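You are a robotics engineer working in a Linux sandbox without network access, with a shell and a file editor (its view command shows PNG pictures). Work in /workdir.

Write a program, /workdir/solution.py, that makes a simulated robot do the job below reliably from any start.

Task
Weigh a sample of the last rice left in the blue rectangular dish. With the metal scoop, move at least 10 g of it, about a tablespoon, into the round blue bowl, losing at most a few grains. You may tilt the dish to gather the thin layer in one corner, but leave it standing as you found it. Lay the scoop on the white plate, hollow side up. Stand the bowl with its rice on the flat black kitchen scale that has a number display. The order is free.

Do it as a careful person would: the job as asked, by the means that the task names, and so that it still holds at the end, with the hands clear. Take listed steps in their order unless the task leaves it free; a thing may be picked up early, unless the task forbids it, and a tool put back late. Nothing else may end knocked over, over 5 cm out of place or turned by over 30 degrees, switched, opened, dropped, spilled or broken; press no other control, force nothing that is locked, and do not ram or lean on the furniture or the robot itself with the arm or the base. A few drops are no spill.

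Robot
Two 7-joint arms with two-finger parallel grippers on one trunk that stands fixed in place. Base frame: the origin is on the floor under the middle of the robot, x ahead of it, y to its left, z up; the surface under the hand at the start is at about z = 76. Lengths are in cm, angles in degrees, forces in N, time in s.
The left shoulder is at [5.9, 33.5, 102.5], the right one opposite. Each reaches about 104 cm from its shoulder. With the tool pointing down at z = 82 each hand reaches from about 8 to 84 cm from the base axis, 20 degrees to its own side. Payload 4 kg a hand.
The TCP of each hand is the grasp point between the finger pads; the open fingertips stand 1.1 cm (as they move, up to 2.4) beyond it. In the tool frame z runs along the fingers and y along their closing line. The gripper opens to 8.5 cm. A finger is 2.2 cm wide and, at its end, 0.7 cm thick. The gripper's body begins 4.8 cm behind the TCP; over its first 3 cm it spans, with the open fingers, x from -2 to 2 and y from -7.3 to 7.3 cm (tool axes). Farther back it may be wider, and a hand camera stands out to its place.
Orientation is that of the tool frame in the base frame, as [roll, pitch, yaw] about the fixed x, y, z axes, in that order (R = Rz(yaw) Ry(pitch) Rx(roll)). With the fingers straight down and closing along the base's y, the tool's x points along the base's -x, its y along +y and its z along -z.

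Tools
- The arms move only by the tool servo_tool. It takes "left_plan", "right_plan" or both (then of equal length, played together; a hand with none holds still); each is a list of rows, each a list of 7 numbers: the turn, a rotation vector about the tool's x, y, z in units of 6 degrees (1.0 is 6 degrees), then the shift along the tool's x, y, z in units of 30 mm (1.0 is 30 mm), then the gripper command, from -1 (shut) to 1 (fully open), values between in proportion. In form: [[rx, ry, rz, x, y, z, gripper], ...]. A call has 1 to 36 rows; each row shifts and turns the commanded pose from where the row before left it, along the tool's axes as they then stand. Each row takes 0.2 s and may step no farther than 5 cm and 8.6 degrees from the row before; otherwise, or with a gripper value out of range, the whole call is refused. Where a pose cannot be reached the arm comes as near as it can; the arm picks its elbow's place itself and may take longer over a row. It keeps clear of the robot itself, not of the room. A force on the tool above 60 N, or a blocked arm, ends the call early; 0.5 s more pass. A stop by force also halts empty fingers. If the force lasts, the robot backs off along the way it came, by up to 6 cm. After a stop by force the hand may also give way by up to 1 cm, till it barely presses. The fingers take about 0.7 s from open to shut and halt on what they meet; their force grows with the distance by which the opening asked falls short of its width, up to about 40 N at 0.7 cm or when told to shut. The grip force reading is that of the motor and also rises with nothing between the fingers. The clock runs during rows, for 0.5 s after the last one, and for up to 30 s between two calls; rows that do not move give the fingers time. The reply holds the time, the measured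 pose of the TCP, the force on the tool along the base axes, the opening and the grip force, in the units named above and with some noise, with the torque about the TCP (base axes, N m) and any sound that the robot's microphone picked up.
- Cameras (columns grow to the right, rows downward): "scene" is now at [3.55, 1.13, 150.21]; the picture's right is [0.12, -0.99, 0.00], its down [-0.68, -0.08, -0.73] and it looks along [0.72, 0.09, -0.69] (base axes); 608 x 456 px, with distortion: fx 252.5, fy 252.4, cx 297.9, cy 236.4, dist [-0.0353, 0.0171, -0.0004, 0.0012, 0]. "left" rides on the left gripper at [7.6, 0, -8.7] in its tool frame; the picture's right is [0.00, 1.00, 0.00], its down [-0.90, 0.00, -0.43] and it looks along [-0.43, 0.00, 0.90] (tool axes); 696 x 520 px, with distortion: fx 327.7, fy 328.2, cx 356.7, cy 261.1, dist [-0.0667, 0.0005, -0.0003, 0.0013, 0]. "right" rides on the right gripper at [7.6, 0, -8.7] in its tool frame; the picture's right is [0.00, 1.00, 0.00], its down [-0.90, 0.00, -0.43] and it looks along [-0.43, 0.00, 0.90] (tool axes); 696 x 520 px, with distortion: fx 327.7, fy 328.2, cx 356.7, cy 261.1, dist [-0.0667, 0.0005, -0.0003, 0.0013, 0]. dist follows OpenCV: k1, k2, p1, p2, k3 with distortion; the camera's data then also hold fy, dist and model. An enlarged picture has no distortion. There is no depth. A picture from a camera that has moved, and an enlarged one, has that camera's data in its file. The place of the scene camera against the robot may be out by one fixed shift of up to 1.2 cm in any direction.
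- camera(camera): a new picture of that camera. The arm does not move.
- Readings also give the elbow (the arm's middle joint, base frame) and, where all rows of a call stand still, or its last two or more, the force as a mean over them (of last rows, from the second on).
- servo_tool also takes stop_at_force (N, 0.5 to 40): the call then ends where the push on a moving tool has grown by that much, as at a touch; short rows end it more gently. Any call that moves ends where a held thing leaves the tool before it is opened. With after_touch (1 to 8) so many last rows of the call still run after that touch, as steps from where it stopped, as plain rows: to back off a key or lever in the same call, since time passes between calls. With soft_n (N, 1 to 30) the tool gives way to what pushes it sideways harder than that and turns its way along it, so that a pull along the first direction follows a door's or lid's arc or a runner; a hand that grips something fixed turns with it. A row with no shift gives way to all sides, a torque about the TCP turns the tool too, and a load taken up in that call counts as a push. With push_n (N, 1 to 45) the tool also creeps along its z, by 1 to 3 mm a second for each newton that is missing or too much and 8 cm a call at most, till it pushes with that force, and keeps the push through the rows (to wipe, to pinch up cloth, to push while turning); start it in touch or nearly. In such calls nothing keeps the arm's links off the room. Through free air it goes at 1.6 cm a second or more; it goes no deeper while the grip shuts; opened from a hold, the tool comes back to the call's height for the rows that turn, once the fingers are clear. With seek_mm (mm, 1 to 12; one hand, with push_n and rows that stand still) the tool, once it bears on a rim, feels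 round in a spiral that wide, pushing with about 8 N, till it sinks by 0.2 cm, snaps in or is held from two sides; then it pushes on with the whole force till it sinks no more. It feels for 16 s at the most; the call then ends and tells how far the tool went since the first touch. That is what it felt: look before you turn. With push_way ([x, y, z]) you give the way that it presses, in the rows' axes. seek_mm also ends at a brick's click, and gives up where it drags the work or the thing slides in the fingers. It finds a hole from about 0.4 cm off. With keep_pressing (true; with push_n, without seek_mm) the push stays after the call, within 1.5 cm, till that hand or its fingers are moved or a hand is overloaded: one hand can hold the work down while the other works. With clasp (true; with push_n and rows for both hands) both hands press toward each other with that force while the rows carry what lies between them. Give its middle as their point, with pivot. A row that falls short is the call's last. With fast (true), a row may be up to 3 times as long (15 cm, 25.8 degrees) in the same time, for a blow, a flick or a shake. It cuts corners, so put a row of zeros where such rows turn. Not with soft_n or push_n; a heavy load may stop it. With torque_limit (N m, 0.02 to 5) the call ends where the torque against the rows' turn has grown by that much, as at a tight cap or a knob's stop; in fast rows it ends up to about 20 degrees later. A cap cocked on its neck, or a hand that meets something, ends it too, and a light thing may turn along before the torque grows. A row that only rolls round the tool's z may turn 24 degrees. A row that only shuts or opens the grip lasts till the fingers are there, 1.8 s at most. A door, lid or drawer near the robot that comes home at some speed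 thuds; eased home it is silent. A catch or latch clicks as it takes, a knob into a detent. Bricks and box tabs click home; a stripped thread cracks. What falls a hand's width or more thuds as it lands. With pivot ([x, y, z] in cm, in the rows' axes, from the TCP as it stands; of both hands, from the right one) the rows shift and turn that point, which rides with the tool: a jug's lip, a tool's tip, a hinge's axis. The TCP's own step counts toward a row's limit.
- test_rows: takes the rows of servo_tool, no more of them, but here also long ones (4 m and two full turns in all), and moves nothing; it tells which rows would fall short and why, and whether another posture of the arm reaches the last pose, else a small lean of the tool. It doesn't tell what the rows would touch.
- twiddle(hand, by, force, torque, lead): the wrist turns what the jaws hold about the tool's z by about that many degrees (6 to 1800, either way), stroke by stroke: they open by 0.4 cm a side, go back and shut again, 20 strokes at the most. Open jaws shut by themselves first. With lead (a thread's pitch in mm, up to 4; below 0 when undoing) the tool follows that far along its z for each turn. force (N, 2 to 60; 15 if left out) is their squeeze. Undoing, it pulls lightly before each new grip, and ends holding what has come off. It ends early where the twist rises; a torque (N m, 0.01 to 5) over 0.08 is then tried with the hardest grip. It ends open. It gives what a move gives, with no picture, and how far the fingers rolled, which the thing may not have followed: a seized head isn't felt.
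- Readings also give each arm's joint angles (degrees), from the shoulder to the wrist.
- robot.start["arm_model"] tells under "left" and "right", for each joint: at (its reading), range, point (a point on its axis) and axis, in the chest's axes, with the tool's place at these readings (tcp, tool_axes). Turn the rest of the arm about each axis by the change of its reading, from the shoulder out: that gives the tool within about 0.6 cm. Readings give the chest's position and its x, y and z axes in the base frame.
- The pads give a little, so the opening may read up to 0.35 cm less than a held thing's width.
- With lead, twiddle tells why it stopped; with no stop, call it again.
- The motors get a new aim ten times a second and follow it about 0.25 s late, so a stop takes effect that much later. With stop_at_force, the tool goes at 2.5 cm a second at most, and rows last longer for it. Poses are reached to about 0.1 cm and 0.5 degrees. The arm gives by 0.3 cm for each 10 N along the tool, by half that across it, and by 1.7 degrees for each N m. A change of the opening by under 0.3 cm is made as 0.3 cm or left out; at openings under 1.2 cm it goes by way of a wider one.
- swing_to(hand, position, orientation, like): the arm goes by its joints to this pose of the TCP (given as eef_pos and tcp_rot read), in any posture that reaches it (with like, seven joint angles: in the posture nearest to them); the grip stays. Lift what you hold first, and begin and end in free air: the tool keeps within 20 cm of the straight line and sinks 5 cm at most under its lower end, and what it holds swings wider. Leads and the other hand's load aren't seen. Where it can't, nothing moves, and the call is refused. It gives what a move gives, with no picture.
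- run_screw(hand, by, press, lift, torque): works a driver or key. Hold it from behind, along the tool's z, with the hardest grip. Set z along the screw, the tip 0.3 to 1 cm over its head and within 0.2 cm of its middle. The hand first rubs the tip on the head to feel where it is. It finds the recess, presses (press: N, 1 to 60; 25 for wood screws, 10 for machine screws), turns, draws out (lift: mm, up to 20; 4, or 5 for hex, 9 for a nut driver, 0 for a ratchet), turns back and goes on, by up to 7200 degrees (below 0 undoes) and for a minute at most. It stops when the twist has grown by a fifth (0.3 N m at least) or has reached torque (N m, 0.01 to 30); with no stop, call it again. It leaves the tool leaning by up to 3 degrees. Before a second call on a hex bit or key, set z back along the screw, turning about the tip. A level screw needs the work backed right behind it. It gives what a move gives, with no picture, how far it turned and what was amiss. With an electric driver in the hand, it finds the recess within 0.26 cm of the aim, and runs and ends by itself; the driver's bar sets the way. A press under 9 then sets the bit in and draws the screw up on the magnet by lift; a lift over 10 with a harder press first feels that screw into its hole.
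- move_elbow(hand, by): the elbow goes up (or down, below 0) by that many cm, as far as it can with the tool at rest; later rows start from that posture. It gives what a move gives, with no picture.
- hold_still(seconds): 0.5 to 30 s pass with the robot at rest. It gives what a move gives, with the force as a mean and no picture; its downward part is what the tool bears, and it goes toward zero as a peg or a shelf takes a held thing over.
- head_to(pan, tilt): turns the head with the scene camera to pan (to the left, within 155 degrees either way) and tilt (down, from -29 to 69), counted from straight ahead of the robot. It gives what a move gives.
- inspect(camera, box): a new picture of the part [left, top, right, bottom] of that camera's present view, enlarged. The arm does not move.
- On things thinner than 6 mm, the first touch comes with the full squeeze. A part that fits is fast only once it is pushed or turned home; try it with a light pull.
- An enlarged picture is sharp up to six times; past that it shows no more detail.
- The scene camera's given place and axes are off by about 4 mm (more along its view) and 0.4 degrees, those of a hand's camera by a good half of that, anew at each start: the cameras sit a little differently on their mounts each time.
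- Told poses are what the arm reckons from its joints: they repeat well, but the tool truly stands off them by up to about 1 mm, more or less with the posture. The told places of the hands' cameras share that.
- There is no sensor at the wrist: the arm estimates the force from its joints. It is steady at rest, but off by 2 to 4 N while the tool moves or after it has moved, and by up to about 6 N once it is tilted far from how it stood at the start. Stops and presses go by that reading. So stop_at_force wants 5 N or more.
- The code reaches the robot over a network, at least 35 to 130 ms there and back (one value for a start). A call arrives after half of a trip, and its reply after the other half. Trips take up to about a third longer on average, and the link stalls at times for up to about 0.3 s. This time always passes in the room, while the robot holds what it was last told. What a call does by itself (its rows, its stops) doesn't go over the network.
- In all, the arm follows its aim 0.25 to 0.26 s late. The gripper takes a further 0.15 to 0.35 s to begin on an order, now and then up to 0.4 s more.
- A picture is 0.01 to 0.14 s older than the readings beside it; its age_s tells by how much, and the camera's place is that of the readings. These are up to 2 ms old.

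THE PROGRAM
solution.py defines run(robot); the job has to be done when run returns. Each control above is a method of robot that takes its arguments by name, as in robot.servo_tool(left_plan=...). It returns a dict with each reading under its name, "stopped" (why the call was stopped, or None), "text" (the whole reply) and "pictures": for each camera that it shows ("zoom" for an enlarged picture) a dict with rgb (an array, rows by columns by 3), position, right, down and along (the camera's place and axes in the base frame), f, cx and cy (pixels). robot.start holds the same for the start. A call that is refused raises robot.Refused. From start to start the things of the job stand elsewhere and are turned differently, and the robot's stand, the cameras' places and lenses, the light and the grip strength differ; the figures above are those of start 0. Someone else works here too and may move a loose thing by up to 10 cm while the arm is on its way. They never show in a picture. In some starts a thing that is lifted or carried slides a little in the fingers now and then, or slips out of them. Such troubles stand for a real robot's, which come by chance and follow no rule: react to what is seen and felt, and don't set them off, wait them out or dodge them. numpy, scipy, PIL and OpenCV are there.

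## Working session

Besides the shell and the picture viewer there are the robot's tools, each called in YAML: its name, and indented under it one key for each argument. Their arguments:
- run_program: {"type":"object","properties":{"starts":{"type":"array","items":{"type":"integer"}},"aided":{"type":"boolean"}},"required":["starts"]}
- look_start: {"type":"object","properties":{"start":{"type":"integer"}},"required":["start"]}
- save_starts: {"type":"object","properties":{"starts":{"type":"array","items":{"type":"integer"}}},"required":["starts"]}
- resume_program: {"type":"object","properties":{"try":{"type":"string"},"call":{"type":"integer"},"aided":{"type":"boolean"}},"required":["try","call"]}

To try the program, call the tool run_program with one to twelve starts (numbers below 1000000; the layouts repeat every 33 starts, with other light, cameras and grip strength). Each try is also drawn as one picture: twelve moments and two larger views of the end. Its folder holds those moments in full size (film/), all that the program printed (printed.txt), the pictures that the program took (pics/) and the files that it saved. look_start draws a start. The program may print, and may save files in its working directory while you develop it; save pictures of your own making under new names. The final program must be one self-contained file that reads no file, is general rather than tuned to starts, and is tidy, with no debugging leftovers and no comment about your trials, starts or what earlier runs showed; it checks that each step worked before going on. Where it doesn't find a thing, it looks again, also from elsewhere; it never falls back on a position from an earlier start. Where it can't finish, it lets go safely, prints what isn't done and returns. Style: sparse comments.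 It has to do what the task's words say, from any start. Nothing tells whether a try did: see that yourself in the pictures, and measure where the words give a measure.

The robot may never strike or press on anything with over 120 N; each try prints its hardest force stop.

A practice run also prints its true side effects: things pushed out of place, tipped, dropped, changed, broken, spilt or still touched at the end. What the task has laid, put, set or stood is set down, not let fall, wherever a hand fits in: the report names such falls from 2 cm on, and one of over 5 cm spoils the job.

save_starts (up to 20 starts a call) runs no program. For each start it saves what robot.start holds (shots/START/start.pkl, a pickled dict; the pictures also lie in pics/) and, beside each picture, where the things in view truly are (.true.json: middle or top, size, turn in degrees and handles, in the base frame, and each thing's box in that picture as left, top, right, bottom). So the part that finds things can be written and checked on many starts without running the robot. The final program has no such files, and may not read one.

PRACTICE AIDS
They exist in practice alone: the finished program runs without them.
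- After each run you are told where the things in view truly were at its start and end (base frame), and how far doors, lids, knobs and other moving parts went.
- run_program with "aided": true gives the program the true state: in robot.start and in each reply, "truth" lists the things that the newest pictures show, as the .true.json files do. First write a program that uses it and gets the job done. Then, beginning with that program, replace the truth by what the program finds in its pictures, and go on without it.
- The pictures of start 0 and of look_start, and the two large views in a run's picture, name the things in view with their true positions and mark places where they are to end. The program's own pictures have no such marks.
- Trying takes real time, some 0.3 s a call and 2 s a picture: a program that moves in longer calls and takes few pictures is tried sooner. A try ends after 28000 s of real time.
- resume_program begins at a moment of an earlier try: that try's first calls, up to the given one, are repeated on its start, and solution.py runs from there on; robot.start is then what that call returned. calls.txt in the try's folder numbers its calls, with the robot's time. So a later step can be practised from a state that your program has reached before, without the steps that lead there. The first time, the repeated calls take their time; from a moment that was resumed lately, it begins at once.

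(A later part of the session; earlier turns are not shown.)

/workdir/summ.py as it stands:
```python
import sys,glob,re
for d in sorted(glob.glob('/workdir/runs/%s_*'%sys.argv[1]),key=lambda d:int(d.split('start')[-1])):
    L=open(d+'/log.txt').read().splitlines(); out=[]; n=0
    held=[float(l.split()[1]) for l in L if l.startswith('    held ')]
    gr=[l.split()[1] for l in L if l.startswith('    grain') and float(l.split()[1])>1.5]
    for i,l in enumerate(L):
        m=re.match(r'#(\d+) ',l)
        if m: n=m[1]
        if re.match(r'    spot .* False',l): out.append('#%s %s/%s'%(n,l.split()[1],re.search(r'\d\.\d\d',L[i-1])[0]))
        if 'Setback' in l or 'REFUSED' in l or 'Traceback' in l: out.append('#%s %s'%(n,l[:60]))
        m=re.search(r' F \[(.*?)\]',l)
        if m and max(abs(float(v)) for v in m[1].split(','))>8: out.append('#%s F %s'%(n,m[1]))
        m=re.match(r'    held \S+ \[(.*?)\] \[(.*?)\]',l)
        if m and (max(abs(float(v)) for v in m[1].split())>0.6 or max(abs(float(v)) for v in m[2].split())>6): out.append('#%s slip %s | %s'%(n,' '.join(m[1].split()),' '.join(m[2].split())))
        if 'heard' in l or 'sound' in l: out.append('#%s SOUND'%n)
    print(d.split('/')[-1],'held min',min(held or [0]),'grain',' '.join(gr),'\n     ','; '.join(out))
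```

run_program:
  starts: [222,216,202,224,225,226,227,228,229,230,231,232]
  aided: true

```text
start 222: the program ran to its end; ended at 150 s after 81 calls; force stops 0; side effects: none; picture: runs/026_start222/film.png
truly, at the start (base frame, cm): flour scoop middle [56.8, 38.4, 78.1], turned 21.0 degrees; oven dish middle [59.0, 12.0, 79.0], turned 90.0 degrees; cereal bowl middle [56.2, -12.9, 79.4], turned -77.0 degrees; side plate middle [57.3, 61.8, 77.0], turned 52.0 degrees; kitchen scale pan top [66.6, -36.0, 77.8], turned -90.0 degrees; sandwich press switch middle [70.7, -13.0, 78.8], turned to -7.0 degrees (shut -7.0, open 7.0); sandwich press plate middle [82.1, -2.0, 85.3], turned to -0.0 degrees (shut 0.0, open 100.0); slow cooker heat dial middle [76.1, 46.0, 81.2], turned to 210.0 degrees (shut 210.0, open 0.0); kitchen scale middle [64.8, -36.0, 76.9], turned -90.0 degrees; kitchen scale tare button middle [56.2, -41.5, 77.9], slid to -0.0 (shut 0.0, open 0.2)
truly, at the end (base frame, cm): flour scoop middle [54.5, 62.8, 78.8], turned 170.0 degrees; oven dish middle [59.0, 12.0, 79.0], turned 90.0 degrees; cereal bowl middle [66.8, -36.0, 81.2], turned -77.0 degrees; side plate middle [57.3, 61.8, 77.0], turned 52.0 degrees; kitchen scale pan top [66.6, -36.0, 77.8], turned -90.0 degrees; kitchen scale tare button middle [56.2, -41.5, 77.9], slid to -0.0 (shut 0.0, open 0.2); kitchen scale middle [64.8, -36.0, 76.9], turned -90.0 degrees; rice tub middle [84.8, -36.0, 82.0], turned -90.0 degrees; induction plate heat dial middle [66.7, 86.0, 79.7], turned to 210.0 degrees (shut 210.0, open 0.0); sandwich press switch middle [70.7, -13.0, 78.8], turned to -7.0 degrees (shut -7.0, open 7.0)
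truly, parts that move: sandwich press switch turns from -7 (shut) to 7 (open) degrees: -7 at the start, -7 to -7 on the way, -7 at the end; sandwich press plate turns from 0 (shut) to 100 (open) degrees: -0 at the start, -0 to -0 on the way, -0 at the end; slow cooker heat dial turns from 210 (shut) to 0 (open) degrees: 210 at the start, 210 to 210 on the way, 210 at the end; kitchen scale tare button slides from 0 (shut) to 2 (open) mm: -0 at the start, -0 to -0 on the way, -0 at the end; induction plate heat dial turns from 210 (shut) to 0 (open) degrees: 210 at the start, 210 to 210 on the way, 210 at the end

start 216: the program ran to its end; ended at 190 s after 99 calls; force stops 0; side effects: none; picture: runs/026_start216/film.png
truly, at the start (base frame, cm): flour scoop middle [62.0, 33.5, 78.1], turned -13.0 degrees; oven dish middle [59.0, 12.0, 79.0], turned 90.0 degrees; cereal bowl middle [55.7, -14.2, 79.4], turned 17.0 degrees; side plate middle [58.1, 54.9, 77.0], turned 60.0 degrees; kitchen scale pan top [66.6, -36.0, 77.8], turned -90.0 degrees; sandwich press switch middle [70.7, -13.0, 78.8], turned to -7.0 degrees (shut -7.0, open 7.0); kitchen scale middle [64.8, -36.0, 76.9], turned -90.0 degrees; kitchen scale tare button middle [56.2, -41.5, 77.9], slid to -0.0 (shut 0.0, open 0.2); sandwich press plate middle [82.1, -2.0, 85.3], turned to -0.0 degrees (shut 0.0, open 100.0); sandwich press middle [84.4, -2.0, 79.4], turned -90.0 degrees; rice tub middle [84.8, -36.0, 82.0], turned -90.0 degrees; slow cooker heat dial middle [76.1, 46.0, 81.2], turned to 210.0 degrees (shut 210.0, open 0.0)
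truly, at the end (base frame, cm): flour scoop middle [55.9, 56.3, 78.9], turned 161.0 degrees; oven dish middle [59.0, 12.0, 79.0], turned 90.0 degrees; cereal bowl middle [67.8, -36.4, 81.2], turned 13.0 degrees; side plate middle [58.1, 54.9, 77.0], turned 60.0 degrees; kitchen scale pan top [66.9, -36.3, 77.8], turned -89.0 degrees; kitchen scale tare button middle [56.6, -41.9, 77.9], slid to -0.0 (shut 0.0, open 0.2); kitchen scale middle [65.1, -36.3, 76.9], turned -89.0 degrees; rice tub middle [84.8, -36.0, 82.0], turned -90.0 degrees; slow cooker heat dial middle [76.1, 46.0, 81.2], turned to 210.0 degrees (shut 210.0, open 0.0); induction plate heat dial middle [66.6, 86.1, 79.7], turned to 210.0 degrees (shut 210.0, open 0.0)
truly, parts that move: sandwich press switch turns from -7 (shut) to 7 (open) degrees: -7 at the start, -7 to -7 on the way, -7 at the end; kitchen scale tare button slides from 0 (shut) to 2 (open) mm: -0 at the start, -0 to -0 on the way, -0 at the end; sandwich press plate turns from 0 (shut) to 100 (open) degrees: -0 at the start, -0 to -0 on the way, -0 at the end; slow cooker heat dial turns from 210 (shut) to 0 (open) degrees: 210 at the start, 210 to 210 on the way, 210 at the end; induction plate heat dial turns from 210 (shut) to 0 (open) degrees: 210 at the start, 210 to 210 on the way, 210 at the end
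Setback: a move was stopped (stopped in row 5 (left hand): the held thing left the tool; the commanded pose is now the measured one).

start 202: the program ran to its end; ended at 336 s after 117 calls; force stops 1, the hardest at 80 N; side effects: none; picture: runs/026_start202/film.png
truly, at the start (base frame, cm): flour scoop middle [70.0, 17.0, 78.1], turned -180.0 degrees; oven dish middle [67.1, -4.4, 79.0], turned 82.0 degrees; cereal bowl middle [66.0, -31.7, 79.4], turned 9.0 degrees; side plate middle [74.1, 37.8, 77.0], turned 92.0 degrees; sandwich press switch middle [80.7, -28.0, 78.8], turned to -7.0 degrees (shut -7.0, open 7.0); induction plate heat dial middle [76.6, 71.1, 79.7], turned to 210.0 degrees (shut 210.0, open 0.0); kitchen scale tare button middle [66.2, -56.5, 77.9], slid to -0.0 (shut 0.0, open 0.2); kitchen scale middle [74.8, -51.0, 76.9], turned -90.0 degrees
truly, at the end (base frame, cm): flour scoop middle [67.3, 3.5, 83.2], turned 58.0 degrees; oven dish middle [67.1, -4.4, 79.0], turned 82.0 degrees; cereal bowl middle [66.0, -31.7, 79.4], turned 9.0 degrees; side plate middle [74.1, 37.8, 77.0], turned 92.0 degrees; kitchen scale pan top [76.6, -51.0, 77.8], turned -90.0 degrees; kitchen scale tare button middle [66.2, -56.5, 77.9], slid to -0.0 (shut 0.0, open 0.2); kitchen scale middle [74.8, -51.0, 76.9], turned -90.0 degrees; sandwich press switch middle [80.7, -28.0, 78.8], turned to -7.0 degrees (shut -7.0, open 7.0); slow cooker heat dial middle [86.1, 31.0, 81.2], turned to 210.0 degrees (shut 210.0, open 0.0)
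truly, parts that move: sandwich press switch turns from -7 (shut) to 7 (open) degrees: -7 at the start, -7 to -7 on the way, -7 at the end; induction plate heat dial turns from 210 (shut) to 0 (open) degrees: 210 at the start, 210 to 210 on the way, 210 at the end; kitchen scale tare button slides from 0 (shut) to 2 (open) mm: -0 at the start, -0 to -0 on the way, -0 at the end; slow cooker heat dial turns from 210 (shut) to 0 (open) degrees: 210 at the start, 210 to 210 on the way, 210 at the end; sandwich press plate turns from 0 (shut) to 100 (open) degrees: -0 at the start, -0 to -0 on the way, -0 at the end
Setback: a move was stopped (stopped in row 5 (left hand): the held thing left the tool; the commanded pose is now the measured one).
Setback: a move was stopped (stopped in row 5 (left hand): the force on the tool passed its limit at 80 N (the readings are from after the stop); the commanded pose is now the measured one).
Setback: the fingers did not get a good grip on the scoop.
Setback: a pose was out of reach.
Setback: a pose was out of reach.
Setback: a pose was out of reach.
Setback: a pose was out of reach.
Setback: a pose was out of reach.
Not done: moving 10 g of rice into the bowl.
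Setback: a pose was out of reach.
Setback: a pose was out of reach.
Setback: a pose was out of reach.
Setback: a pose was out of reach.
Setback: the scoop was not found.
Not done: laying the scoop on the plate.
Traceback (most recent call last):
  File "solution.py", line 1407, in run
    try: (globals().get('_experiment') or _run)(p)
         ~~~~~~~~~~~~~~~~~~~~~~~~~~~~~~~~~~~~~~^^^
  File "solution.py", line 1343, in run
    if not job.attempt(job.weigh, 5):
           ~~~~~~~~~~~^^^^^^^^^^^^^^
  File "solution.py", line 1320, in attempt
    step()
    ~~~~^^
  File "solution.py", line 1275, in weigh
    self.take_bowl()
    ~~~~~~~~~~~~~~^^
  File "solution.py", line 1218, in take_bowl
    view = self.search("right", BOWL)
  File "solution.py", line 763, in search
    view = self.view_from_above(hand, x + dx, y + dy)
  File "solution.py", line 788, in view_from_above
    self.arms.move(hand, pose, by_joints=True)
    ~~~~~~~~~~~~~~^^^^^^^^^^^^^^^^^^^^^^^^^^^^
  File "solution.py", line 578, in move
    return self.play({hand: self.route(hand, targets, cm, degrees, about, by_joints)}, **options)
           ~~~~~~~~~^^^^^^^^^^^^^^^^^^^^^^^^^^^^^^^^^^^^^^^^^^^^^^^^^^^^^^^^^^^^^^^^^^^^^^^^^^^^^
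  File "solution.py", line 564, in play
    self.reading = self.robot.servo_tool(**{k: v[first:first + 36] for k, v in plans.items()}, **options)
                   ~~~~~~~~~~~~~~~~~~~~~^^^^^^^^^^^^^^^^^^^^^^^^^^^^^^^^^^^^^^^^^^^^^^^^^^^^^^^^^^^^^^^^^
  File "solution.py", line 1373, in call
    if r.get('clock', 0) > globals().get('_LIMIT', 330) and name == 'servo_tool': raise RuntimeError('dev time limit')
                                                                                  ^^^^^^^^^^^^^^^^^^^^^^^^^^^^^^^^^^^^
RuntimeError: dev time limit

start 224: the program ran to its end; ended at 113 s after 62 calls; force stops 0; side effects: none; picture: runs/026_start224/film.png
truly, at the start (base frame, cm): flour scoop middle [60.0, 32.0, 78.1], turned 180.0 degrees; oven dish middle [59.0, 12.0, 79.0], turned 90.0 degrees; cereal bowl middle [58.0, -14.0, 79.4], turned 90.0 degrees; side plate middle [62.9, 52.4, 77.0], turned 15.0 degrees; kitchen scale pan top [66.6, -36.0, 77.8], turned -90.0 degrees; sandwich press switch middle [70.7, -13.0, 78.8], turned to -7.0 degrees (shut -7.0, open 7.0); sandwich press plate middle [82.1, -2.0, 85.3], turned to -0.0 degrees (shut 0.0, open 100.0); kitchen scale middle [64.8, -36.0, 76.9], turned -90.0 degrees; kitchen scale tare button middle [56.2, -41.5, 77.9], slid to -0.0 (shut 0.0, open 0.2); sandwich press middle [84.4, -2.0, 79.4], turned -90.0 degrees; slow cooker heat dial middle [76.1, 46.0, 81.2], turned to 210.0 degrees (shut 210.0, open 0.0); rice tub middle [84.8, -36.0, 82.0], turned -90.0 degrees
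truly, at the end (base frame, cm): flour scoop middle [60.6, 54.1, 78.9], turned 160.0 degrees; oven dish middle [59.0, 12.0, 79.0], turned 90.0 degrees; cereal bowl middle [66.6, -36.1, 81.2], turned 90.0 degrees; side plate middle [62.9, 52.4, 77.0], turned 15.0 degrees; kitchen scale pan top [66.6, -36.0, 77.8], turned -90.0 degrees; kitchen scale tare button middle [56.2, -41.5, 77.9], slid to -0.0 (shut 0.0, open 0.2); kitchen scale middle [64.8, -36.0, 76.9], turned -90.0 degrees; rice tub middle [84.8, -36.0, 82.0], turned -90.0 degrees; slow cooker heat dial middle [76.1, 46.0, 81.2], turned to 210.0 degrees (shut 210.0, open 0.0); slow cooker lid middle [89.1, 46.0, 96.5], turned -90.0 degrees; sandwich press switch middle [70.7, -13.0, 78.8], turned to -7.0 degrees (shut -7.0, open 7.0); induction plate heat dial middle [66.7, 86.0, 79.7], turned to 210.0 degrees (shut 210.0, open 0.0)
truly, parts that move: sandwich press switch turns from -7 (shut) to 7 (open) degrees: -7 at the start, -7 to -7 on the way, -7 at the end; sandwich press plate turns from 0 (shut) to 100 (open) degrees: -0 at the start, -0 to -0 on the way, -0 at the end; kitchen scale tare button slides from 0 (shut) to 2 (open) mm: -0 at the start, -0 to -0 on the way, -0 at the end; slow cooker heat dial turns from 210 (shut) to 0 (open) degrees: 210 at the start, 210 to 210 on the way, 210 at the end; induction plate heat dial turns from 210 (shut) to 0 (open) degrees: 210 at the start, 210 to 210 on the way, 210 at the end

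start 225: the program ran to its end; ended at 122 s after 62 calls; force stops 0; side effects: none; picture: runs/026_start225/film.png
truly, at the start (base frame, cm): flour scoop middle [65.0, 22.0, 78.1], turned -180.0 degrees; oven dish middle [64.0, 2.0, 79.0], turned 90.0 degrees; cereal bowl middle [65.1, -27.4, 79.4], turned -91.0 degrees; side plate middle [65.8, 44.8, 77.0], turned 128.0 degrees; sandwich press switch middle [75.7, -23.0, 78.8], turned to -7.0 degrees (shut -7.0, open 7.0); kitchen scale tare button middle [61.2, -51.5, 77.9], slid to -0.0 (shut 0.0, open 0.2); kitchen scale middle [69.8, -46.0, 76.9], turned -90.0 degrees; slow cooker heat dial middle [81.1, 36.0, 81.2], turned to 210.0 degrees (shut 210.0, open 0.0); sandwich press plate middle [87.1, -12.0, 85.3], turned to -0.0 degrees (shut 0.0, open 100.0)
truly, at the end (base frame, cm): flour scoop middle [63.3, 46.4, 78.8], turned 160.0 degrees; oven dish middle [64.0, 2.0, 79.0], turned 90.0 degrees; cereal bowl middle [72.1, -46.1, 81.2], turned -90.0 degrees; side plate middle [65.8, 44.8, 77.0], turned 128.0 degrees; kitchen scale pan top [71.6, -46.0, 77.8], turned -90.0 degrees; kitchen scale tare button middle [61.2, -51.5, 77.9], slid to -0.0 (shut 0.0, open 0.2); kitchen scale middle [69.8, -46.0, 76.9], turned -90.0 degrees; slow cooker heat dial middle [81.1, 36.0, 81.2], turned to 210.0 degrees (shut 210.0, open 0.0); induction plate heat dial middle [71.6, 76.1, 79.7], turned to 210.0 degrees (shut 210.0, open 0.0); rice tub middle [89.8, -46.0, 82.0], turned -90.0 degrees
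truly, parts that move: sandwich press switch turns from -7 (shut) to 7 (open) degrees: -7 at the start, -7 to -7 on the way, -7 at the end; kitchen scale tare button slides from 0 (shut) to 2 (open) mm: -0 at the start, -0 to -0 on the way, -0 at the end; slow cooker heat dial turns from 210 (shut) to 0 (open) degrees: 210 at the start, 210 to 210 on the way, 210 at the end; sandwich press plate turns from 0 (shut) to 100 (open) degrees: -0 at the start, -0 to -0 on the way, -0 at the end; induction plate heat dial turns from 210 (shut) to 0 (open) degrees: 210 at the start, 210 to 210 on the way, 210 at the end

start 226: the program ran to its end; ended at 117 s after 67 calls; force stops 0; side effects: none; picture: runs/026_start226/film.png
truly, at the start (base frame, cm): flour scoop middle [60.0, 22.0, 78.1], turned -180.0 degrees; oven dish middle [59.0, 2.0, 79.0], turned 90.0 degrees; cereal bowl middle [53.6, -21.9, 79.4], turned 99.0 degrees; side plate middle [61.1, 51.3, 77.0], turned -25.0 degrees; kitchen scale pan top [66.6, -46.0, 77.8], turned -90.0 degrees; sandwich press switch middle [70.7, -23.0, 78.8], turned to -7.0 degrees (shut -7.0, open 7.0); slow cooker heat dial middle [76.1, 36.0, 81.2], turned to 210.0 degrees (shut 210.0, open 0.0); kitchen scale middle [64.8, -46.0, 76.9], turned -90.0 degrees; kitchen scale tare button middle [56.2, -51.5, 77.9], slid to -0.0 (shut 0.0, open 0.2); sandwich press plate middle [82.1, -12.0, 85.3], turned to -0.0 degrees (shut 0.0, open 100.0); slow cooker lid middle [89.1, 36.0, 96.5], turned -90.0 degrees
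truly, at the end (base frame, cm): flour scoop middle [58.5, 52.7, 78.9], turned 160.0 degrees; oven dish middle [59.0, 2.0, 79.0], turned 90.0 degrees; cereal bowl middle [67.0, -46.1, 81.2], turned 96.0 degrees; side plate middle [61.1, 51.3, 77.0], turned -25.0 degrees; kitchen scale pan top [66.6, -46.0, 77.8], turned -90.0 degrees; kitchen scale tare button middle [56.2, -51.5, 77.9], slid to -0.0 (shut 0.0, open 0.2); kitchen scale middle [64.8, -46.0, 76.9], turned -90.0 degrees; induction plate heat dial middle [66.6, 76.1, 79.7], turned to 210.0 degrees (shut 210.0, open 0.0); rice tub middle [84.8, -46.0, 82.0], turned -90.0 degrees; sandwich press switch middle [70.7, -23.0, 78.8], turned to -7.0 degrees (shut -7.0, open 7.0); slow cooker heat dial middle [76.1, 36.0, 81.2], turned to 210.0 degrees (shut 210.0, open 0.0)
truly, parts that move: sandwich press switch turns from -7 (shut) to 7 (open) degrees: -7 at the start, -7 to -7 on the way, -7 at the end; slow cooker heat dial turns from 210 (shut) to 0 (open) degrees: 210 at the start, 210 to 210 on the way, 210 at the end; kitchen scale tare button slides from 0 (shut) to 2 (open) mm: -0 at the start, -0 to -0 on the way, -0 at the end; sandwich press plate turns from 0 (shut) to 100 (open) degrees: -0 at the start, -0 to -0 on the way, -0 at the end; induction plate heat dial turns from 210 (shut) to 0 (open) degrees: 210 at the start, 210 to 210 on the way, 210 at the end

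start 227: the program ran to its end; ended at 130 s after 74 calls; force stops 0; side effects: none; picture: runs/026_start227/film.png
truly, at the start (base frame, cm): flour scoop middle [60.0, 27.0, 78.1], turned -180.0 degrees; oven dish middle [59.0, 7.0, 79.0], turned 90.0 degrees; cereal bowl middle [57.8, -22.9, 79.4], turned 0.0 degrees; side plate middle [59.3, 57.2, 77.0], turned -37.0 degrees; kitchen scale pan top [66.6, -41.0, 77.8], turned -90.0 degrees; sandwich press switch middle [70.7, -18.0, 78.8], turned to -7.0 degrees (shut -7.0, open 7.0); kitchen scale tare button middle [56.2, -46.5, 77.9], slid to -0.0 (shut 0.0, open 0.2); kitchen scale middle [64.8, -41.0, 76.9], turned -90.0 degrees; sandwich press plate middle [82.1, -7.0, 85.3], turned to -0.0 degrees (shut 0.0, open 100.0); slow cooker lid middle [89.1, 41.0, 96.5], turned -90.0 degrees; rice tub middle [84.8, -41.0, 82.0], turned -90.0 degrees
truly, at the end (base frame, cm): flour scoop middle [56.8, 58.1, 78.9], turned 172.0 degrees; oven dish middle [59.0, 7.0, 79.0], turned 90.0 degrees; cereal bowl middle [66.8, -41.1, 81.2], turned -1.0 degrees; side plate middle [59.3, 57.2, 77.0], turned -37.0 degrees; kitchen scale pan top [66.6, -41.0, 77.8], turned -90.0 degrees; kitchen scale tare button middle [56.2, -46.5, 77.9], slid to -0.0 (shut 0.0, open 0.2); kitchen scale middle [64.8, -41.0, 76.9], turned -90.0 degrees; induction plate heat dial middle [66.6, 81.1, 79.7], turned to 210.0 degrees (shut 210.0, open 0.0); rice tub middle [84.8, -41.0, 82.0], turned -90.0 degrees; sandwich press switch middle [70.7, -18.0, 78.8], turned to -7.0 degrees (shut -7.0, open 7.0)
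truly, parts that move: sandwich press switch turns from -7 (shut) to 7 (open) degrees: -7 at the start, -7 to -7 on the way, -7 at the end; kitchen scale tare button slides from 0 (shut) to 2 (open) mm: -0 at the start, -0 to -0 on the way, -0 at the end; sandwich press plate turns from 0 (shut) to 100 (open) degrees: -0 at the start, -0 to -0 on the way, -0 at the end; slow cooker heat dial turns from 210 (shut) to 0 (open) degrees: 210 at the start, 210 to 210 on the way, 210 at the end; induction plate heat dial turns from 210 (shut) to 0 (open) degrees: 210 at the start, 210 to 210 on the way, 210 at the end

start 228: the program ran to its end; ended at 330 s after 165 calls; force stops 0; side effects: none; picture: runs/026_start228/film.png
truly, at the start (base frame, cm): flour scoop middle [65.8, 26.4, 78.1], turned 172.0 degrees; oven dish middle [64.0, 2.0, 79.0], turned 90.0 degrees; cereal bowl middle [62.9, -22.9, 79.4], turned 88.0 degrees; side plate middle [70.3, 46.1, 77.0], turned 177.0 degrees; kitchen scale pan top [71.6, -46.0, 77.8], turned -90.0 degrees; sandwich press switch middle [75.7, -23.0, 78.8], turned to -7.0 degrees (shut -7.0, open 7.0); kitchen scale middle [69.8, -46.0, 76.9], turned -90.0 degrees; kitchen scale tare button middle [61.2, -51.5, 77.9], slid to -0.0 (shut 0.0, open 0.2); sandwich press plate middle [87.1, -12.0, 85.3], turned to -0.0 degrees (shut 0.0, open 100.0); induction plate heat dial middle [71.7, 76.0, 79.7], turned to 210.0 degrees (shut 210.0, open 0.0); sandwich press middle [89.4, -12.0, 79.4], turned -90.0 degrees
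truly, at the end (base frame, cm): flour scoop middle [65.3, 7.5, 81.4], turned 83.0 degrees; oven dish middle [64.0, 2.2, 79.0], turned 90.0 degrees; cereal bowl middle [62.9, -22.9, 79.4], turned 88.0 degrees; side plate middle [70.3, 46.1, 77.0], turned 177.0 degrees; kitchen scale pan top [71.6, -46.0, 77.8], turned -90.0 degrees; kitchen scale tare button middle [61.2, -51.5, 77.9], slid to -0.0 (shut 0.0, open 0.2); kitchen scale middle [69.8, -46.0, 76.9], turned -90.0 degrees; sandwich press switch middle [75.7, -23.0, 78.8], turned to -7.0 degrees (shut -7.0, open 7.0); rice tub middle [89.8, -46.0, 82.0], turned -90.0 degrees
truly, parts that move: sandwich press switch turns from -7 (shut) to 7 (open) degrees: -7 at the start, -7 to -7 on the way, -7 at the end; kitchen scale tare button slides from 0 (shut) to 2 (open) mm: -0 at the start, -0 to -0 on the way, -0 at the end; sandwich press plate turns from 0 (shut) to 100 (open) degrees: -0 at the start, -0 to -0 on the way, -0 at the end; induction plate heat dial turns from 210 (shut) to 0 (open) degrees: 210 at the start, 210 to 210 on the way, 210 at the end; slow cooker heat dial turns from 210 (shut) to 0 (open) degrees: 210 at the start, 210 to 210 on the way, 210 at the end
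w 5 (left hand): the held thing left the tool; the commanded pose is now the measured one).
Setback: the fingers did not get a good grip on the scoop.
Setback: the fingers did not get a good grip on the scoop.
Setback: the fingers did not get a good grip on the scoop.
Setback: the fingers did not get a good grip on the scoop.
Setback: the fingers did not get a good grip on the scoop.
Setback: the fingers did not get a good grip on the scoop.
Setback: the fingers did not get a good grip on the scoop.
Not done: moving 10 g of rice into the bowl.
Setback: the fingers did not get a good grip on the scoop.
Setback: the fingers did not get a good grip on the scoop.
Setback: the fingers did not get a good grip on the scoop.
Setback: the fingers did not get a good grip on the scoop.
Traceback (most recent call last):
  File "solution.py", line 1407, in run
    try: (globals().get('_experiment') or _run)(p)
         ~~~~~~~~~~~~~~~~~~~~~~~~~~~~~~~~~~~~~~^^^
  File "solution.py", line 1341, in run
    if not job.attempt(job.lay_scoop, 5):
           ~~~~~~~~~~~^^^^^^^^^^^^^^^^^^
  File "solution.py", line 1320, in attempt
    step()
    ~~~~^^
  File "solution.py", line 1027, in lay_scoop
    self.hold_scoop_firmly()
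    ~~~~~~~~~~~~~~~~~~~~~~^^
  File "solution.py", line 1179, in hold_scoop_firmly
    self.take_scoop()
    ~~~~~~~~~~~~~~~^^
  File "solution.py", line 880, in take_scoop
    self.search("left", SCOOP)
    ~~~~~~~~~~~^^^^^^^^^^^^^^^
  File "solution.py", line 763, in search
    view = self.view_from_above(hand, x + dx, y + dy)
  File "solution.py", line 788, in view_from_above
    self.arms.move(hand, pose, by_joints=True)
    ~~~~~~~~~~~~~~^^^^^^^^^^^^^^^^^^^^^^^^^^^^
  File "solution.py", line 578, in move
    return self.play({hand: self.route(hand, targets, cm, degrees, about, by_joints)}, **options)
           ~~~~~~~~~^^^^^^^^^^^^^^^^^^^^^^^^^^^^^^^^^^^^^^^^^^^^^^^^^^^^^^^^^^^^^^^^^^^^^^^^^^^^^
  File "solution.py", line 564, in play
    self.reading = self.robot.servo_tool(**{k: v[first:first + 36] for k, v in plans.items()}, **options)
                   ~~~~~~~~~~~~~~~~~~~~~^^^^^^^^^^^^^^^^^^^^^^^^^^^^^^^^^^^^^^^^^^^^^^^^^^^^^^^^^^^^^^^^^
  File "solution.py", line 1373, in call
    if r.get('clock', 0) > globals().get('_LIMIT', 330) and name == 'servo_tool': raise RuntimeError('dev time limit')
                                                                                  ^^^^^^^^^^^^^^^^^^^^^^^^^^^^^^^^^^^^
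RuntimeError: dev time limit

start 229: the program ran to its end; ended at 163 s after 85 calls; force stops 0; side effects: none; picture: runs/026_start229/film.png
truly, at the start (base frame, cm): flour scoop middle [61.3, 36.1, 78.1], turned 57.0 degrees; oven dish middle [59.0, 7.0, 79.0], turned 90.0 degrees; cereal bowl middle [53.6, -16.3, 79.4], turned -168.0 degrees; side plate middle [57.8, 59.8, 77.0], turned -1.0 degrees; kitchen scale pan top [66.6, -41.0, 77.8], turned -90.0 degrees; sandwich press switch middle [70.7, -18.0, 78.8], turned to -7.0 degrees (shut -7.0, open 7.0); slow cooker heat dial middle [76.1, 41.0, 81.2], turned to 210.0 degrees (shut 210.0, open 0.0); sandwich press plate middle [82.1, -7.0, 85.3], turned to -0.0 degrees (shut 0.0, open 100.0)
truly, at the end (base frame, cm): flour scoop middle [54.7, 60.6, 78.8], turned 179.0 degrees; oven dish middle [59.0, 7.0, 79.0], turned 90.0 degrees; cereal bowl middle [67.0, -41.2, 81.2], turned -170.0 degrees; side plate middle [57.6, 59.9, 77.0], turned -3.0 degrees; kitchen scale pan top [66.6, -41.0, 77.8], turned -90.0 degrees; kitchen scale tare button middle [56.2, -46.5, 77.9], slid to -0.0 (shut 0.0, open 0.2); kitchen scale middle [64.8, -41.0, 76.9], turned -90.0 degrees; induction plate heat dial middle [66.6, 81.1, 79.7], turned to 210.0 degrees (shut 210.0, open 0.0); rice tub middle [84.8, -41.0, 82.0], turned -90.0 degrees; sandwich press switch middle [70.7, -18.0, 78.8], turned to -7.0 degrees (shut -7.0, open 7.0)
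truly, parts that move: sandwich press switch turns from -7 (shut) to 7 (open) degrees: -7 at the start, -7 to -7 on the way, -7 at the end; slow cooker heat dial turns from 210 (shut) to 0 (open) degrees: 210 at the start, 210 to 210 on the way, 210 at the end; sandwich press plate turns from 0 (shut) to 100 (open) degrees: -0 at the start, -0 to -0 on the way, -0 at the end; kitchen scale tare button slides from 0 (shut) to 2 (open) mm: -0 at the start, -0 to -0 on the way, -0 at the end; induction plate heat dial turns from 210 (shut) to 0 (open) degrees: 210 at the start, 210 to 210 on the way, 210 at the end
Setback: a move was stopped (stopped in row 4 (left hand): the held thing left the tool; the commanded pose is now the measured one).

start 230: the program ran to its end; ended at 141 s after 73 calls; force stops 0; side effects: none; picture: runs/026_start230/film.png
truly, at the start (base frame, cm): flour scoop middle [59.1, 22.1, 78.1], turned 11.0 degrees; oven dish middle [59.0, 2.0, 79.0], turned 90.0 degrees; cereal bowl middle [62.0, -19.7, 79.4], turned 0.0 degrees; side plate middle [59.1, 52.7, 77.0], turned -125.0 degrees; kitchen scale pan top [66.6, -46.0, 77.8], turned -90.0 degrees; slow cooker heat dial middle [76.1, 36.0, 81.2], turned to 210.0 degrees (shut 210.0, open 0.0); kitchen scale middle [64.8, -46.0, 76.9], turned -90.0 degrees; sandwich press plate middle [82.1, -12.0, 85.3], turned to -0.0 degrees (shut 0.0, open 100.0); kitchen scale tare button middle [56.2, -51.5, 77.9], slid to -0.0 (shut 0.0, open 0.2); slow cooker lid middle [89.1, 36.0, 96.5], turned -90.0 degrees; sandwich press middle [84.4, -12.0, 79.4], turned -90.0 degrees
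truly, at the end (base frame, cm): flour scoop middle [56.7, 54.1, 78.9], turned 159.0 degrees; oven dish middle [59.0, 2.0, 79.0], turned 90.0 degrees; cereal bowl middle [66.9, -46.1, 81.2], turned 1.0 degrees; side plate middle [59.1, 52.7, 77.0], turned -125.0 degrees; kitchen scale pan top [66.6, -46.0, 77.8], turned -90.0 degrees; kitchen scale tare button middle [56.2, -51.5, 77.9], slid to -0.0 (shut 0.0, open 0.2); kitchen scale middle [64.8, -46.0, 76.9], turned -90.0 degrees; induction plate heat dial middle [66.6, 76.1, 79.7], turned to 210.0 degrees (shut 210.0, open 0.0); rice tub middle [84.8, -46.0, 82.0], turned -90.0 degrees; sandwich press switch middle [70.7, -23.0, 78.8], turned to -7.0 degrees (shut -7.0, open 7.0)
truly, parts that move: slow cooker heat dial turns from 210 (shut) to 0 (open) degrees: 210 at the start, 210 to 210 on the way, 210 at the end; sandwich press plate turns from 0 (shut) to 100 (open) degrees: -0 at the start, -0 to -0 on the way, -0 at the end; kitchen scale tare button slides from 0 (shut) to 2 (open) mm: -0 at the start, -0 to -0 on the way, -0 at the end; sandwich press switch turns from -7 (shut) to 7 (open) degrees: -7 at the start, -7 to -7 on the way, -7 at the end; induction plate heat dial turns from 210 (shut) to 0 (open) degrees: 210 at the start, 210 to 210 on the way, 210 at the end

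start 231: the program ran to its end; ended at 147 s after 73 calls; force stops 0; side effects: none; picture: runs/026_start231/film.png
truly, at the start (base frame, cm): flour scoop middle [61.8, 31.4, 78.1], turned -165.0 degrees; oven dish middle [59.0, 7.0, 79.0], turned 90.0 degrees; cereal bowl middle [55.5, -20.1, 79.4], turned 74.0 degrees; side plate middle [62.5, 54.8, 77.0], turned -80.0 degrees; kitchen scale pan top [66.6, -41.0, 77.8], turned -90.0 degrees; sandwich press switch middle [70.7, -18.0, 78.8], turned to -7.0 degrees (shut -7.0, open 7.0); kitchen scale middle [64.8, -41.0, 76.9], turned -90.0 degrees; kitchen scale tare button middle [56.2, -46.5, 77.9], slid to -0.0 (shut 0.0, open 0.2); slow cooker heat dial middle [76.1, 41.0, 81.2], turned to 210.0 degrees (shut 210.0, open 0.0); sandwich press plate middle [82.1, -7.0, 85.3], turned to -0.0 degrees (shut 0.0, open 100.0); sandwich press middle [84.4, -7.0, 79.4], turned -90.0 degrees; slow cooker lid middle [89.1, 41.0, 96.5], turned -90.0 degrees; rice tub middle [84.8, -41.0, 82.0], turned -90.0 degrees
truly, at the end (base frame, cm): flour scoop middle [60.4, 56.6, 78.9], turned 158.0 degrees; oven dish middle [59.0, 7.0, 79.0], turned 90.0 degrees; cereal bowl middle [67.1, -41.0, 81.2], turned 71.0 degrees; side plate middle [62.5, 54.8, 77.0], turned -80.0 degrees; kitchen scale pan top [66.6, -41.0, 77.8], turned -90.0 degrees; kitchen scale tare button middle [56.2, -46.5, 77.9], slid to -0.0 (shut 0.0, open 0.2); kitchen scale middle [64.8, -41.0, 76.9], turned -90.0 degrees; rice tub middle [84.8, -41.0, 82.0], turned -90.0 degrees; induction plate heat dial middle [66.6, 81.1, 79.7], turned to 210.0 degrees (shut 210.0, open 0.0); slow cooker heat dial middle [76.1,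 41.0, 81.2], turned to 210.0 degrees (shut 210.0, open 0.0); sandwich press switch middle [70.7, -18.0, 78.8], turned to -7.0 degrees (shut -7.0, open 7.0)
truly, parts that move: sandwich press switch turns from -7 (shut) to 7 (open) degrees: -7 at the start, -7 to -7 on the way, -7 at the end; kitchen scale tare button slides from 0 (shut) to 2 (open) mm: -0 at the start, -0 to -0 on the way, -0 at the end; slow cooker heat dial turns from 210 (shut) to 0 (open) degrees: 210 at the start, 210 to 210 on the way, 210 at the end; sandwich press plate turns from 0 (shut) to 100 (open) degrees: -0 at the start, -0 to -0 on the way, -0 at the end; induction plate heat dial turns from 210 (shut) to 0 (open) degrees: 210 at the start, 210 to 210 on the way, 210 at the end
Setback: the rice did not leave the scoop.

start 232: the program ran to its end; ended at 176 s after 85 calls; force stops 0; side effects: none; picture: runs/026_start232/film.png
truly, at the start (base frame, cm): flour scoop middle [65.0, 30.8, 78.1], turned 2.0 degrees; oven dish middle [59.0, 12.0, 79.0], turned 90.0 degrees; cereal bowl middle [53.8, -12.1, 79.4], turned 1.0 degrees; side plate middle [60.5, 54.4, 77.0], turned -17.0 degrees; kitchen scale pan top [66.6, -36.0, 77.8], turned -90.0 degrees; sandwich press switch middle [70.7, -13.0, 78.8], turned to -7.0 degrees (shut -7.0, open 7.0); slow cooker heat dial middle [76.1, 46.0, 81.2], turned to 210.0 degrees (shut 210.0, open 0.0); kitchen scale tare button middle [56.2, -41.5, 77.9], slid to -0.0 (shut 0.0, open 0.2); kitchen scale middle [64.8, -36.0, 76.9], turned -90.0 degrees
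truly, at the end (base frame, cm): flour scoop middle [58.5, 55.7, 78.9], turned 161.0 degrees; oven dish middle [59.0, 12.0, 79.0], turned 90.0 degrees; cereal bowl middle [67.0, -36.0, 81.2], turned 1.0 degrees; side plate middle [60.7, 54.3, 77.0], turned -17.0 degrees; kitchen scale pan top [66.6, -36.0, 77.8], turned -90.0 degrees; kitchen scale tare button middle [56.2, -41.5, 77.9], slid to -0.0 (shut 0.0, open 0.2); kitchen scale middle [64.8, -36.0, 76.9], turned -90.0 degrees; rice tub middle [84.8, -36.0, 82.0], turned -90.0 degrees; slow cooker heat dial middle [76.1, 46.0, 81.2], turned to 210.0 degrees (shut 210.0, open 0.0); induction plate heat dial middle [66.7, 86.0, 79.7], turned to 210.0 degrees (shut 210.0, open 0.0); slow cooker lid middle [89.1, 46.0, 96.5], turned -90.0 degrees; sandwich press switch middle [70.7, -13.0, 78.8], turned to -7.0 degrees (shut -7.0, open 7.0)
truly, parts that move: sandwich press switch turns from -7 (shut) to 7 (open) degrees: -7 at the start, -7 to -7 on the way, -7 at the end; slow cooker heat dial turns from 210 (shut) to 0 (open) degrees: 210 at the start, 210 to 210 on the way, 210 at the end; kitchen scale tare button slides from 0 (shut) to 2 (open) mm: -0 at the start, -0 to -0 on the way, -0 at the end; sandwich press plate turns from 0 (shut) to 100 (open) degrees: -0 at the start, -0 to -0 on the way, -0 at the end; induction plate heat dial turns from 210 (shut) to 0 (open) degrees: 210 at the start, 210 to 210 on the way, 210 at the end
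Setback: the rice did not leave the scoop.
```

```bash
cd /workdir && ls runs | tail -15 && wc -l p_*.py && cat lg.sh && python3 summ.py 026
```

```text
025_start221
025_start222
025_start223
026_start202
026_start216
026_start222
026_start224
026_start225
026_start226
026_start227
026_start228
026_start229
026_start230
026_start231
026_start232
   68 p_dev.py
   94 p_head.py
  723 p_job.py
  189 p_move.py
  271 p_see.py
   68 p_things.py
 1413 total
#!/bin/bash
# lg.sh RUN START from to
awk -v a=$3 -v b=$4 '/^#/{n=substr($1,2)+0} n>=a&&n<=b' /workdir/runs/$1_start$2/log.txt | grep -v 'TEXT\|spot .* True\|right rows' | sed "s/array//g; s/{'camera': //; s/'err', //; s/  */ /g" | cut -c1-${5:-170}
026_start202 held min 0.67 grain 5.2 
      #10 Setback: a move was stopped (stopped in row 5 (left hand): t; #24 F 0.9, 6.1, 9.8; #25 slip -1.23 -0.31 -2.05 | -10.3 38. -5.7; #26 F 2.8, 1.3, 22.9; #27 slip 3.29 0.01 -0.18 | 21.3 -10.6 -2.8; #27 dish/0.56; #28 Setback: a move was stopped (stopped in row 5 (left hand): t; #32 slip 1.33 0.09 -1.8 | 41.4 28. -1.3; #38 slip -1.55 -0.57 -1.71 | -42.3 16.6 5.6; #38 Setback: the fingers did not get a good grip on the scoop.; #44 scoop/0.62; #46 scoop/0.59; #48 scoop/0.61; #51 Setback: a pose was out of reach.; #56 Setback: a pose was out of reach.; #62 Setback: a pose was out of reach.; #69 scoop/0.67; #73 Setback: a pose was out of reach.; #78 Setback: a pose was out of reach.; #84 Setback: a pose was out of reach.; #89 Setback: a pose was out of reach.; #94 Setback: a pose was out of reach.; #100 Setback: a pose was out of reach.; #105 scoop/0.69; #107 scoop/0.51; #109 scoop/0.70; #111 scoop/0.68; #113 scoop/0.67; #113 Setback: the scoop was not found.; #115 Traceback (most recent call last):
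026_start216 held min 0.75 grain 1.7 7.9 7.5 9.3 8.4 52.1 
      #22 Setback: a move was stopped (stopped in row 5 (left hand): t; #41 slip -0.07 -0.04 -0.78 | 0.9 8. 3.5; #52 dish/0.50
026_start222 held min 0.84 grain 7.7 7.3 5.3 5.0 38.1 
      #26 slip 0.11 0.36 -1.08 | -1.4 9.7 1.3; #54 plate/0.56
026_start224 held min 0.85 grain 7.4 7.3 10.1 10.1 52.1 
      
026_start225 held min 0.81 grain 5.2 5.0 7.5 6.8 50.2 
      
026_start226 held min 0.85 grain 7.8 7.8 7.6 7.6 48.9 
      #50 bowl/0.66; #55 bowl/0.65
026_start227 held min 0.73 grain 8.3 8.8 7.5 7.1 49.1 
      #12 slip -0.38 0.13 -0.75 | -0.8 16.1 2.5; #14 dish/0.51
026_start228 held min 0.68 grain 17.6 8.4 8.4 8.9 11.4 9.9 11.3 11.1 11.1 9.9 11.3 11.5 10.8 9.5 11.2 
      #12 slip -0.03 -0.18 -1.25 | -4.6 -4.3 1.4; #26 Setback: a move was stopped (stopped in row 5 (left hand): t; #39 slip -0.07 0.19 0.33 | -6.9 2.4 -1.; #39 Setback: the fingers did not get a good grip on the scoop.; #51 Setback: the fingers did not get a good grip on the scoop.; #63 slip -0.16 0.17 0.35 | -7.6 2.8 -0.9; #63 Setback: the fingers did not get a good grip on the scoop.; #75 Setback: the fingers did not get a good grip on the scoop.; #87 slip -0.07 0.14 0.33 | -6.2 2.7 -0.5; #87 Setback: the fingers did not get a good grip on the scoop.; #99 Setback: the fingers did not get a good grip on the scoop.; #111 Setback: the fingers did not get a good grip on the scoop.; #123 Setback: the fingers did not get a good grip on the scoop.; #135 Setback: the fingers did not get a good grip on the scoop.; #147 slip -0.17 -0.01 0.73 | 10. 4.3 -0.2; #147 Setback: the fingers did not get a good grip on the scoop.; #159 slip -0.12 0.12 0.4 | 9.3 2.9 -0.8; #159 Setback: the fingers did not get a good grip on the scoop.; #163 Traceback (most recent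 call last):
026_start229 held min 0.85 grain 6.6 6.7 8.2 8.3 45.1 
      #9 Setback: a move was stopped (stopped in row 4 (left hand): t
026_start230 held min 0.88 grain 5.8 5.9 7.8 7.6 43.9 
      
026_start231 held min 0.71 grain 1.9 9.6 8.7 8.9 7.4 7.9 50.3 
      #22 slip -0.28 -0.29 -0.29 | -2.6 -6.9 -0.2; #23 Setback: the rice did not leave the scoop.; #29 slip 0.1 0.08 -0.02 | 8.2 11.6 2.4
026_start232 held min 0.79 grain 8.5 8.2 7.8 7.1 4.2 52.6 
      #48 Setback: the rice did not leave the scoop.; #54 slip -0.15 -0.02 0.24 | 1.4 6.3 1.
```

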